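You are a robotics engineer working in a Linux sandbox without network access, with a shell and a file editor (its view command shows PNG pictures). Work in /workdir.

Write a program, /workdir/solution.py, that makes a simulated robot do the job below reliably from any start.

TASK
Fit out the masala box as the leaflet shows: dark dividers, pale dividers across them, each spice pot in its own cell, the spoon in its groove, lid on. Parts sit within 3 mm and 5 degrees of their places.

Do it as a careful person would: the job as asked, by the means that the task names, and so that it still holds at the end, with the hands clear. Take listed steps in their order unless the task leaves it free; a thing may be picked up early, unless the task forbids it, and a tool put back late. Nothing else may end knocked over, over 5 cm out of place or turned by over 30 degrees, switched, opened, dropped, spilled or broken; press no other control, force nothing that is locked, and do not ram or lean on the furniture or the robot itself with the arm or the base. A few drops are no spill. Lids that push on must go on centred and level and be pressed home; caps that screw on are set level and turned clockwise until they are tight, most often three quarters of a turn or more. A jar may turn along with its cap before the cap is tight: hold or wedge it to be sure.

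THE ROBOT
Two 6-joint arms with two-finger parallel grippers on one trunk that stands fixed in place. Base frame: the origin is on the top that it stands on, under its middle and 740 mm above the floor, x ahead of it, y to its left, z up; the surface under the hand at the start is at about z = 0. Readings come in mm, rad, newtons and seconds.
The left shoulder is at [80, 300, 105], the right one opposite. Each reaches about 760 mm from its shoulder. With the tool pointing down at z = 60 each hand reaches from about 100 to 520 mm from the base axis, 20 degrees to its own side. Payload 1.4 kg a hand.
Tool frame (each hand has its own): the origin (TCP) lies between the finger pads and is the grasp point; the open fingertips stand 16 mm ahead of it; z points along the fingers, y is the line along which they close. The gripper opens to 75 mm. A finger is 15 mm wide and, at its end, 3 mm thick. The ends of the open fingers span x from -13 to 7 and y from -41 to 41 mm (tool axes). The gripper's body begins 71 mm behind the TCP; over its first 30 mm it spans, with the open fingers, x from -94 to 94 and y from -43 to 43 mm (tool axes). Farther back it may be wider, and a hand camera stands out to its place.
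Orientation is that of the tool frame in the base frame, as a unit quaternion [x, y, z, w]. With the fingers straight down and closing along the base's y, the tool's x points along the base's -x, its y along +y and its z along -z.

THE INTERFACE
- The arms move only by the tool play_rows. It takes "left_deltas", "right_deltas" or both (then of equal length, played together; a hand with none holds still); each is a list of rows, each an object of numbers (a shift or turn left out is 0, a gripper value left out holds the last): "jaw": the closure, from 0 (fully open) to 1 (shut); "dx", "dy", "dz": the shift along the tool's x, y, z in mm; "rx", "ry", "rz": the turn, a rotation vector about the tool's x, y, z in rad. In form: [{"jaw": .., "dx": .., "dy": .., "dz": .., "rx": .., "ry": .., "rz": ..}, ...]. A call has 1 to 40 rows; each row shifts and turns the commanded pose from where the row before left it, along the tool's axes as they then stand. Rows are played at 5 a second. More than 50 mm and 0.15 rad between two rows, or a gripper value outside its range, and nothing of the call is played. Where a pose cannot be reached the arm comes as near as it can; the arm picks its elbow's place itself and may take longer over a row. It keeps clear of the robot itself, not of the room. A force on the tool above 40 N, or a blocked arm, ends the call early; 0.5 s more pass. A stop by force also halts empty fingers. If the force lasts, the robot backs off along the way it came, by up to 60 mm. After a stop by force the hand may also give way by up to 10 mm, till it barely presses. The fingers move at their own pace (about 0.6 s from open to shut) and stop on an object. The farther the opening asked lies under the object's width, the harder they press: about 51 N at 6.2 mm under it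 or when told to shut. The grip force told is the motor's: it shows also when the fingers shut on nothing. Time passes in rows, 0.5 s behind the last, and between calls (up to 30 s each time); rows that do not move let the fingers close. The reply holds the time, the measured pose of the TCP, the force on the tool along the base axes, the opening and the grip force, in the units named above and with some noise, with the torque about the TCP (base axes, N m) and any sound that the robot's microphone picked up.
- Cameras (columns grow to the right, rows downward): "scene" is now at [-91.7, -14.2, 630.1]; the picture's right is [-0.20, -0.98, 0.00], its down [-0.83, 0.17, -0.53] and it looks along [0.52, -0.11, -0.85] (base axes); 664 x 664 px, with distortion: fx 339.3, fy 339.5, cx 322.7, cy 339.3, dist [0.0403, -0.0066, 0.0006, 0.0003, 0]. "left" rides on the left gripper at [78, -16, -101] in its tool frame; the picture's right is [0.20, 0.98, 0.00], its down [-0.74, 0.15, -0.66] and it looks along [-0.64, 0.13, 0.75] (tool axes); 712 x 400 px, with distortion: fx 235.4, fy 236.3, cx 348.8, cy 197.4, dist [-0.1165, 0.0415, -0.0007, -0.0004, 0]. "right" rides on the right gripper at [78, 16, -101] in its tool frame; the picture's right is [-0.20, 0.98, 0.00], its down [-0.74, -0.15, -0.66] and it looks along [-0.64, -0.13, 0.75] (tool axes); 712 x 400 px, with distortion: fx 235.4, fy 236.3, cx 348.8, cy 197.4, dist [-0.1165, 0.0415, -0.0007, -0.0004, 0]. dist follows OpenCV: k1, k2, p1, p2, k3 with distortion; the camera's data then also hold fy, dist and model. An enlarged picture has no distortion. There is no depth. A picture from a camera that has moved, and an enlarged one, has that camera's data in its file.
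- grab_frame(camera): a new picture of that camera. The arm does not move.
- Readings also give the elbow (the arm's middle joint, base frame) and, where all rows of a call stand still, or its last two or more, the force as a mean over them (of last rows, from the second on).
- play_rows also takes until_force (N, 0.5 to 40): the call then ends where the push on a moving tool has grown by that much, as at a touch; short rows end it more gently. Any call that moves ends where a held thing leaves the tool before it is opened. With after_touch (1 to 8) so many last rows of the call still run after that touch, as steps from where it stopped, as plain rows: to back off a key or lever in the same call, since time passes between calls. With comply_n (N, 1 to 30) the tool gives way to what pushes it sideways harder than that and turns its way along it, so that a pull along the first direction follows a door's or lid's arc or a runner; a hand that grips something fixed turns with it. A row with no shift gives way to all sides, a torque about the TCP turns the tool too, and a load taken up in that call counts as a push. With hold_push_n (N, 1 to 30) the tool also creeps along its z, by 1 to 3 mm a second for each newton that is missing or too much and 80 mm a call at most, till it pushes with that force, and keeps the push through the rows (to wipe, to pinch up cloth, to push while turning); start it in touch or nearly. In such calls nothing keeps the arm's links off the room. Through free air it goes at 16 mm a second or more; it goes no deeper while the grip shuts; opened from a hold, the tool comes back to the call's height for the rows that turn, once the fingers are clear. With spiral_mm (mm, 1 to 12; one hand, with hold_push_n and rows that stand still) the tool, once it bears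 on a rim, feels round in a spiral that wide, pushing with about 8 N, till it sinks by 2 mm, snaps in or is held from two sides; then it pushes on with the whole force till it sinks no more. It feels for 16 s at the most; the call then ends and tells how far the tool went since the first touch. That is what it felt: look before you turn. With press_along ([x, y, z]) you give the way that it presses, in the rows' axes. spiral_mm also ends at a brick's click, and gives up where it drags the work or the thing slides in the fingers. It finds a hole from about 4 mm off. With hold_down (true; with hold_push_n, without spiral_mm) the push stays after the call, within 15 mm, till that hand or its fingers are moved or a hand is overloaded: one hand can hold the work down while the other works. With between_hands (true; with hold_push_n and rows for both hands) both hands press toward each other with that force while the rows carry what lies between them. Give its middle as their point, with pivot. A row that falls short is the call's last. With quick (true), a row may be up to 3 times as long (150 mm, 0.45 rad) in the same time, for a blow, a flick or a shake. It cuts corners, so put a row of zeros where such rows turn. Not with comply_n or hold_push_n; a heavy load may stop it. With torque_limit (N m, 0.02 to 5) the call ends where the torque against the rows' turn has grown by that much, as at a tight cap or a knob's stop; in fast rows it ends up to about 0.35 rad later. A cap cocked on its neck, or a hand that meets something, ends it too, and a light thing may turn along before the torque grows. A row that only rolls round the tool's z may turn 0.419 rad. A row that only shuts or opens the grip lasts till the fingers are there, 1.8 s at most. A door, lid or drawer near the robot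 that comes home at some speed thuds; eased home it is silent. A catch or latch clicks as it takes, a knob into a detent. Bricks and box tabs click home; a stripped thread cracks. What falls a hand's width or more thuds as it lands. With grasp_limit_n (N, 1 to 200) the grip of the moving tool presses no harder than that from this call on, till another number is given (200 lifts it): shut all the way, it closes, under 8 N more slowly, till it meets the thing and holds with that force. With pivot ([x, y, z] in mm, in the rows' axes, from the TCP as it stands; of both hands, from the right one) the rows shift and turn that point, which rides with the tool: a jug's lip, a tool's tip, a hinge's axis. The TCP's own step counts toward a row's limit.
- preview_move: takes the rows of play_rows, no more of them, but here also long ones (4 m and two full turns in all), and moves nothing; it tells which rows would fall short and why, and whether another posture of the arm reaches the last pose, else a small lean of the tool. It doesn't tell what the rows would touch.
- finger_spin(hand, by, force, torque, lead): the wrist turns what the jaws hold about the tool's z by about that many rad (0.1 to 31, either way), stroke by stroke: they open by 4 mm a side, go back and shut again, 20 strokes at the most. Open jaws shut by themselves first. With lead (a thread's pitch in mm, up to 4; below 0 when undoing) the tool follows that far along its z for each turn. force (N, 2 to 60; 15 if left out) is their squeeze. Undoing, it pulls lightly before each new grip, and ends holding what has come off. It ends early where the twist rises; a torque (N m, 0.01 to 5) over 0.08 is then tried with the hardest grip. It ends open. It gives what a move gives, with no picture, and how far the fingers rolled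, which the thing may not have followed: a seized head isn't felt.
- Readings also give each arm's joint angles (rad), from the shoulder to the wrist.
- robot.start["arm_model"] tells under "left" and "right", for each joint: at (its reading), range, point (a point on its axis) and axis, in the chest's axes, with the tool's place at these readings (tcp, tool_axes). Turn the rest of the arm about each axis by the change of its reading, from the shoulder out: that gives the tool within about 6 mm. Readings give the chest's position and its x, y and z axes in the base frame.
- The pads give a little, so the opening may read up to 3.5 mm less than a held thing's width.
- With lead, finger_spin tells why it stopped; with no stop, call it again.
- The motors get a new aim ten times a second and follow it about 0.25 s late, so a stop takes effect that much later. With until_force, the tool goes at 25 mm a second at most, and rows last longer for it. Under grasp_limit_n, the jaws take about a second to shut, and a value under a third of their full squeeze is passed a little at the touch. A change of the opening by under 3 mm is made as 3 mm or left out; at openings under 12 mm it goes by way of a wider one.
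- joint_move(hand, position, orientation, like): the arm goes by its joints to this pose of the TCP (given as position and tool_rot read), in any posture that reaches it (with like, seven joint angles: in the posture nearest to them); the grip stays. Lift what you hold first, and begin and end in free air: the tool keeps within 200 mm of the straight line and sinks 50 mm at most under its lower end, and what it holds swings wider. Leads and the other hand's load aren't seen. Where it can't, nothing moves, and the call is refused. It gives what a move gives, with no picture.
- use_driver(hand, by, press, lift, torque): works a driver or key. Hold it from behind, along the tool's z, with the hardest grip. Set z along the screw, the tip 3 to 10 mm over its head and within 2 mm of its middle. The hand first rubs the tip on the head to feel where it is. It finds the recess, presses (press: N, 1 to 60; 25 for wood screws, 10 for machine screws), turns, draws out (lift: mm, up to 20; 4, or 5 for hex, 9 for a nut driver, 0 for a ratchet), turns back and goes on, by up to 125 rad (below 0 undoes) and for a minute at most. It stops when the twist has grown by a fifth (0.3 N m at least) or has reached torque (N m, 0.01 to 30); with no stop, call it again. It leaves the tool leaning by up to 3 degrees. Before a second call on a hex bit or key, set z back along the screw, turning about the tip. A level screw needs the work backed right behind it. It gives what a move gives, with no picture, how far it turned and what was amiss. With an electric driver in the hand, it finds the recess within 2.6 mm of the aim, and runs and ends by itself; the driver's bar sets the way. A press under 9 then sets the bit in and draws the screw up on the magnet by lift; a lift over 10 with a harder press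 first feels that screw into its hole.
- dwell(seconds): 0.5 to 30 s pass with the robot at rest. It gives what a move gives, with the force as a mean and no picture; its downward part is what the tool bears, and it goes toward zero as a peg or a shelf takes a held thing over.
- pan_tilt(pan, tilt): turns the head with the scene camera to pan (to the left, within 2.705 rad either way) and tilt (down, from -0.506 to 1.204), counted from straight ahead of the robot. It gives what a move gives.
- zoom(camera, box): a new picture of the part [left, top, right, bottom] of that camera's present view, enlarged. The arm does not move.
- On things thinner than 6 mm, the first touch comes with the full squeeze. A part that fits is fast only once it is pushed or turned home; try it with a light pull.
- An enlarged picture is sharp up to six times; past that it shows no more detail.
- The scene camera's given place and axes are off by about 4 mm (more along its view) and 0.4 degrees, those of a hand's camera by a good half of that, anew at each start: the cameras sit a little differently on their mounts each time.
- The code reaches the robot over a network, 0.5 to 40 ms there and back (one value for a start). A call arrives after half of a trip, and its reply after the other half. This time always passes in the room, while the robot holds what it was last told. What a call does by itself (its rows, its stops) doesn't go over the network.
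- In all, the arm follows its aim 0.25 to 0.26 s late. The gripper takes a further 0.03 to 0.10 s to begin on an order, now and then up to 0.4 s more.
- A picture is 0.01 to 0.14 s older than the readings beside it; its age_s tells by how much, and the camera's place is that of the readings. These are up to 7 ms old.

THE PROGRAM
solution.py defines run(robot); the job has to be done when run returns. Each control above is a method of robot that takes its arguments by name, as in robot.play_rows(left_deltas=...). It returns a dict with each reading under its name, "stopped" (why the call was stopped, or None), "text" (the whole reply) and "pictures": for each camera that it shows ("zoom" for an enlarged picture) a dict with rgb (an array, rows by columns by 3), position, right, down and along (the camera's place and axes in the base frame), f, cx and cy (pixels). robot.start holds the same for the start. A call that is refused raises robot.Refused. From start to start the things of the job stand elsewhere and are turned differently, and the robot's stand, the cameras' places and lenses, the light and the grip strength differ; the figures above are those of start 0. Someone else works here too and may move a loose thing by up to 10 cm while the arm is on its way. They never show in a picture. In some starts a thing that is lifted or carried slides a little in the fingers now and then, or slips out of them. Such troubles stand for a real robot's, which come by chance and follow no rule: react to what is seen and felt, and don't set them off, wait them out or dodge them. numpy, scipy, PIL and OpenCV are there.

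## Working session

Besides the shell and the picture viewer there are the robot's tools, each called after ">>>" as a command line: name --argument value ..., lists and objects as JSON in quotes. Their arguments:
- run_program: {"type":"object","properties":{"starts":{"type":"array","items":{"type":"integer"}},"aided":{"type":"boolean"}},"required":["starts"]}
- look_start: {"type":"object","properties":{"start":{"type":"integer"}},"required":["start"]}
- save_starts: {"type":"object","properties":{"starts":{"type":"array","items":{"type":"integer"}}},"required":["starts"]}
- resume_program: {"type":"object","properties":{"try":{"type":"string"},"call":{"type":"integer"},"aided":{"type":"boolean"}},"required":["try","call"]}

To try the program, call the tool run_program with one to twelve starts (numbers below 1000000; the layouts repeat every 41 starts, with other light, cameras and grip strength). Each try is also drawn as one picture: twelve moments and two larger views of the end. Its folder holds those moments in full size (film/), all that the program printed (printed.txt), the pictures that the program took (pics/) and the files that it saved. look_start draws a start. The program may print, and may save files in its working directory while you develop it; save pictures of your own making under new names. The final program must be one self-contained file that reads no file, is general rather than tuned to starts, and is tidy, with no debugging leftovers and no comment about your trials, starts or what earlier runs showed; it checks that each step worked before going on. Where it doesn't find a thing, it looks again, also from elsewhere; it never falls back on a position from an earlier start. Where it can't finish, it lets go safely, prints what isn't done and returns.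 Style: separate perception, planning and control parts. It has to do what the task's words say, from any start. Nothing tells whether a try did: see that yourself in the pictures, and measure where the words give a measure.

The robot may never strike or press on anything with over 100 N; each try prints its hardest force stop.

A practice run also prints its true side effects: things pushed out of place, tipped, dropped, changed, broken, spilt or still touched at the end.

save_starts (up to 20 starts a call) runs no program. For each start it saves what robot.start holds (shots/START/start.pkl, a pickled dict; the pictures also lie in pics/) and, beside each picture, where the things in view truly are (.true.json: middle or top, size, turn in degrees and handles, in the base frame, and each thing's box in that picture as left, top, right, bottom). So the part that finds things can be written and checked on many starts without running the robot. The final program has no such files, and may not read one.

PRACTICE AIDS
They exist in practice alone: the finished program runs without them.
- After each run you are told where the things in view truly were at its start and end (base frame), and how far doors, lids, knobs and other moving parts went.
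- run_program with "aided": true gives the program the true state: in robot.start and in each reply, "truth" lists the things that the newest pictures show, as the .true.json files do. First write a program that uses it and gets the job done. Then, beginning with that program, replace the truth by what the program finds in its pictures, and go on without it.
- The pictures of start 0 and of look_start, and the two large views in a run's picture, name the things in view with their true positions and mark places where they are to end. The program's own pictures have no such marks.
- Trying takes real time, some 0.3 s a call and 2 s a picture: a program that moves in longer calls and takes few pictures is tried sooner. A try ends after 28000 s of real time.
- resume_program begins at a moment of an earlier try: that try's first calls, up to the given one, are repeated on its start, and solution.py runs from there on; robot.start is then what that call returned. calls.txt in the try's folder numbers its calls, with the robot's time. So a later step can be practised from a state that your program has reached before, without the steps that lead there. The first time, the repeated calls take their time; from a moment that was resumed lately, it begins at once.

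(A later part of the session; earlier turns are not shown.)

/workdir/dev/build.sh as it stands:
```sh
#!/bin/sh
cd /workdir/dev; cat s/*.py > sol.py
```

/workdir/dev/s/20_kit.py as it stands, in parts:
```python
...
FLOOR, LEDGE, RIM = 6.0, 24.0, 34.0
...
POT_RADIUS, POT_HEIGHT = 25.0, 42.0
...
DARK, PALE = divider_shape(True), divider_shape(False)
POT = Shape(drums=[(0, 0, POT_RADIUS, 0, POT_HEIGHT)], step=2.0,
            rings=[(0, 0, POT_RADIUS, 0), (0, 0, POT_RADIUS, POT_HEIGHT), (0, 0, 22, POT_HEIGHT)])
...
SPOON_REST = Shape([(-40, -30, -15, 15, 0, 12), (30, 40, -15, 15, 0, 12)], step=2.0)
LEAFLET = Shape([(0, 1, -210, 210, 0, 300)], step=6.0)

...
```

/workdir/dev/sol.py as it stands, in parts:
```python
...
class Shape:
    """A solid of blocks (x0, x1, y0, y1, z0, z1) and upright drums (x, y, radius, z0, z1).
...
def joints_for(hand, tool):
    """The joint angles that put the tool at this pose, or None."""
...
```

View /workdir/dev/a.png

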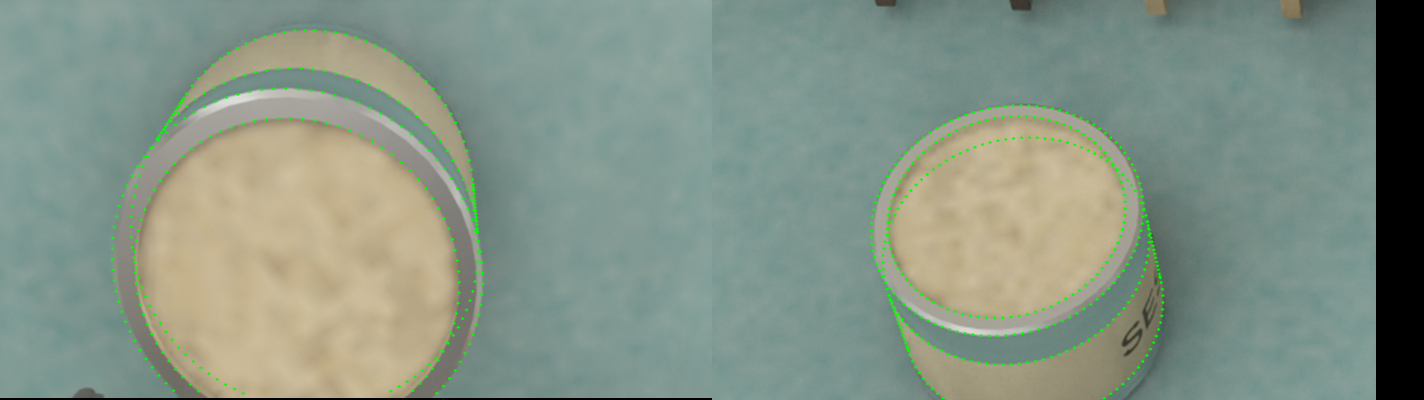

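```bash
cd /workdir/dev; python3 - <<'E'
p='/workdir/dev/s/20_kit.py';s=open(p).read()
a=s.index('POT = Shape');b=s.index('LEAFLET = Shape')
s=s[:a]+'''POT = Shape(drums=[(0, 0, POT_RADIUS, 0, 41)], step=2.0,
            rings=[(0, 0, 25.15, 7.3), (0, 0, 25.15, 30.1), (0, 0, 25.2, 41), (0, 0, 22.1, POT_HEIGHT)])
SPOON = Shape([(-56, 36, -4.5, 4.5, 1, 5)], drums=[(45, 0, 9, 1, 6)], step=1.5,
              rings=[(45, 0, 11, 6.3), (45, 0, 9.7, 6.3)])
RACK = Shape([(-55, 55, -50, 50, 0, FLOOR)]
             + [(s * 39, s * 51, y0, y1, FLOOR, 14.6) for s in (-1, 1)
                for y0, y1 in ((-50, -44.3), (-39.7, -16.3), (-11.7, 11.7), (16.3, 39.7), (44.3, 50))])
SPOON_REST = Shape([(-40, 40, -15, 15, 0, 3), (-38, -32, -14.8, 14.8, 3, 12), (32, 38, -14.8, 14.8, 3, 12)], step=3.0)
'''+s[b:]
open(p,'w').write(s)
E
./build.sh; cat > u6.py <<'E'
from tt import *
o=pickle.load(open('../runs/008_start8/o.pkl','rb'));pq=None
for k,(s,T,R,F) in enumerate(o):
    c,q=joints_for('left',T),joints_for('left',R)
    if pq is not None and (k<14 or 14<k<22 or 70<k<80 or k>88): print(s.ljust(7),'want',(1e3*(c-pq)).round(0).astype(int),'left',(1e3*(c-q)).round(0).astype(int),F)
    pq=q
E
python3 u6.py
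```

```text
one     want [-5  7  0  1  8 -3] left [-2  8  0  1  1 -1] [1.4, 0.1, 1.6]
one     want [-4 11 -3  2  2  2] left [-1  2  4 -4 -3 -1] [-9.4, 10.5, -3.9]
one     want [  2   4  -2   0 -10  -6] left [ 0  5 -2 -1 -3 -8] [-2.8, 2.4, -1.3]
one     want [ -7  -4  14 -13   0 -10] left [-1 -3  4 -5 -2 -5] [7.0, -5.1, 2.8]
one     want [  4  31 -54  31   5   0] left [-1  7 -3  3  4 -4] [-10.2, 8.3, -3.2]
one     want [ -6 -23  47 -31   3  -2] left [-1 -5 -2 -1 -2 -2] [10.6, -8.6, 2.9]
one     want [  2   1 -12   7  -7  -1] left [ 0 -3  6 -7 -3  0] [-5.3, 4.9, -1.9]
one     want [  6  -8  13  -8 -10   5] left [-1 -4  9 -6  1  2] [6.7, -7.2, 3.2]
one     want [-7 -2  3 -8 13 -4] left [-2 -3  5 -9  2 -3] [0.8, -0.3, -0.2]
one     want [  2 -11  25 -20  -8   0] left [  1  -2 -15   6  -4   0] [2.1, -3.3, 0.5]
one     want [  1   9 -32  20  -3   0] left [ 2 -3  9 -7 -2  0] [6.8, -6.0, 2.1]
one     want [ -2 -11  16  -8   5   3] left [-1 -2 -8  4  1  0] [0.8, -1.2, -0.6]
one     want [-2 -5 -5 -4  4 -3] left [-1 -5  7 -8  2 -4] [8.1, -5.3, 1.4]
hold    want [  3  10 -21  16 -10  11] left [ 2 -1  9 -6 -5  2] [-2.5, 1.3, -0.8]
hold    want [ -3 -13  36 -29   7 -18] left [  0 -10   4  -3   2  -4] [2.4, -1.4, 0.3]
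hold    want [  0 -10  -5   9   0  10] left [ 1 -6 -7  2 -1  1] [-0.5, 0.5, -1.4]
hold    want [  3   5 -20   3  -3 -10] left [ 2  4 -8  3 -3 -5] [-1.9, 1.1, -0.8]
hold    want [-2 -8 11 -8  2 -7] left [-1 -7 -2 -1  2 -6] [1.4, -1.7, 0.6]
hold    want [  4  27 -54  34 -13   5] left [ 1  7  0  3 -6  2] [-1.2, 1.4, 0.4]
hold    want [ -2 -36  69 -40   2  -8] left [  0 -14   6  -9  -1  -6] [0.3, -0.8, -0.5]
above   want [  1  22 -25  12   1   3] left [  1   0  12 -13   1   2] [0.1, -0.8, 0.4]
above   want [  3 -12  34 -31   0   2] left [  5   0 -10   4   0   1] [11.5, -10.2, 3.9]
above   want [ -1  -6   1  -2   1 -12] left [-2 -2  2 -6  2 -2] [8.5, -7.8, 2.2]
above   want [ 2  4 -8  0  5 -1] left [  5   3 -13   2   1   0] [-3.1, 4.7, -2.3]
above   want [ 3 -5 -1 -8  3 10] left [ 1  2 -7  2  2  8] [9.4, -7.9, 3.3]
above   want [  4  14 -29  29  -1   9] left [ 4  1  5 -6  1  7] [0.4, 0.8, 0.7]
above   want [  4  -4  16 -23   3   8] left [ 3 -1 -3 -2  4  1] [11.7, -9.4, 2.9]
above   want [  1 -11  13 -10  -1   5] left [ 2 -5 -3 -3 -1  3] [3.4, -1.4, 0.7]
above   want [  3   4 -18   9   2   0] left [ 4 -1  0 -6 -3  2] [1.3, -0.9, 0.7]
dwell   want [-1  0 -8 -3  6 -4] left [-1  0 -8 -3  6 -4] [1.6, -1.6, 0.8]
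dwell   want [-1  0 -8 -3  6 -4] left [-1  0 -8 -3  6 -4] [1.2, -1.3, -0.1]
dwell   want [-1  0 -8 -3  6 -4] left [-1  0 -7 -3  6 -4] [1.3, -0.5, 0.2]
dwell   want [-1  0 -7 -3  6 -4] left [-1  0 -7 -3  6 -4] [1.7, -2.1, 0.2]
dwell   want [-1  0 -7 -3  6 -4] left [-1  0 -6 -3  6 -4] [1.6, -1.1, 0.0]
```

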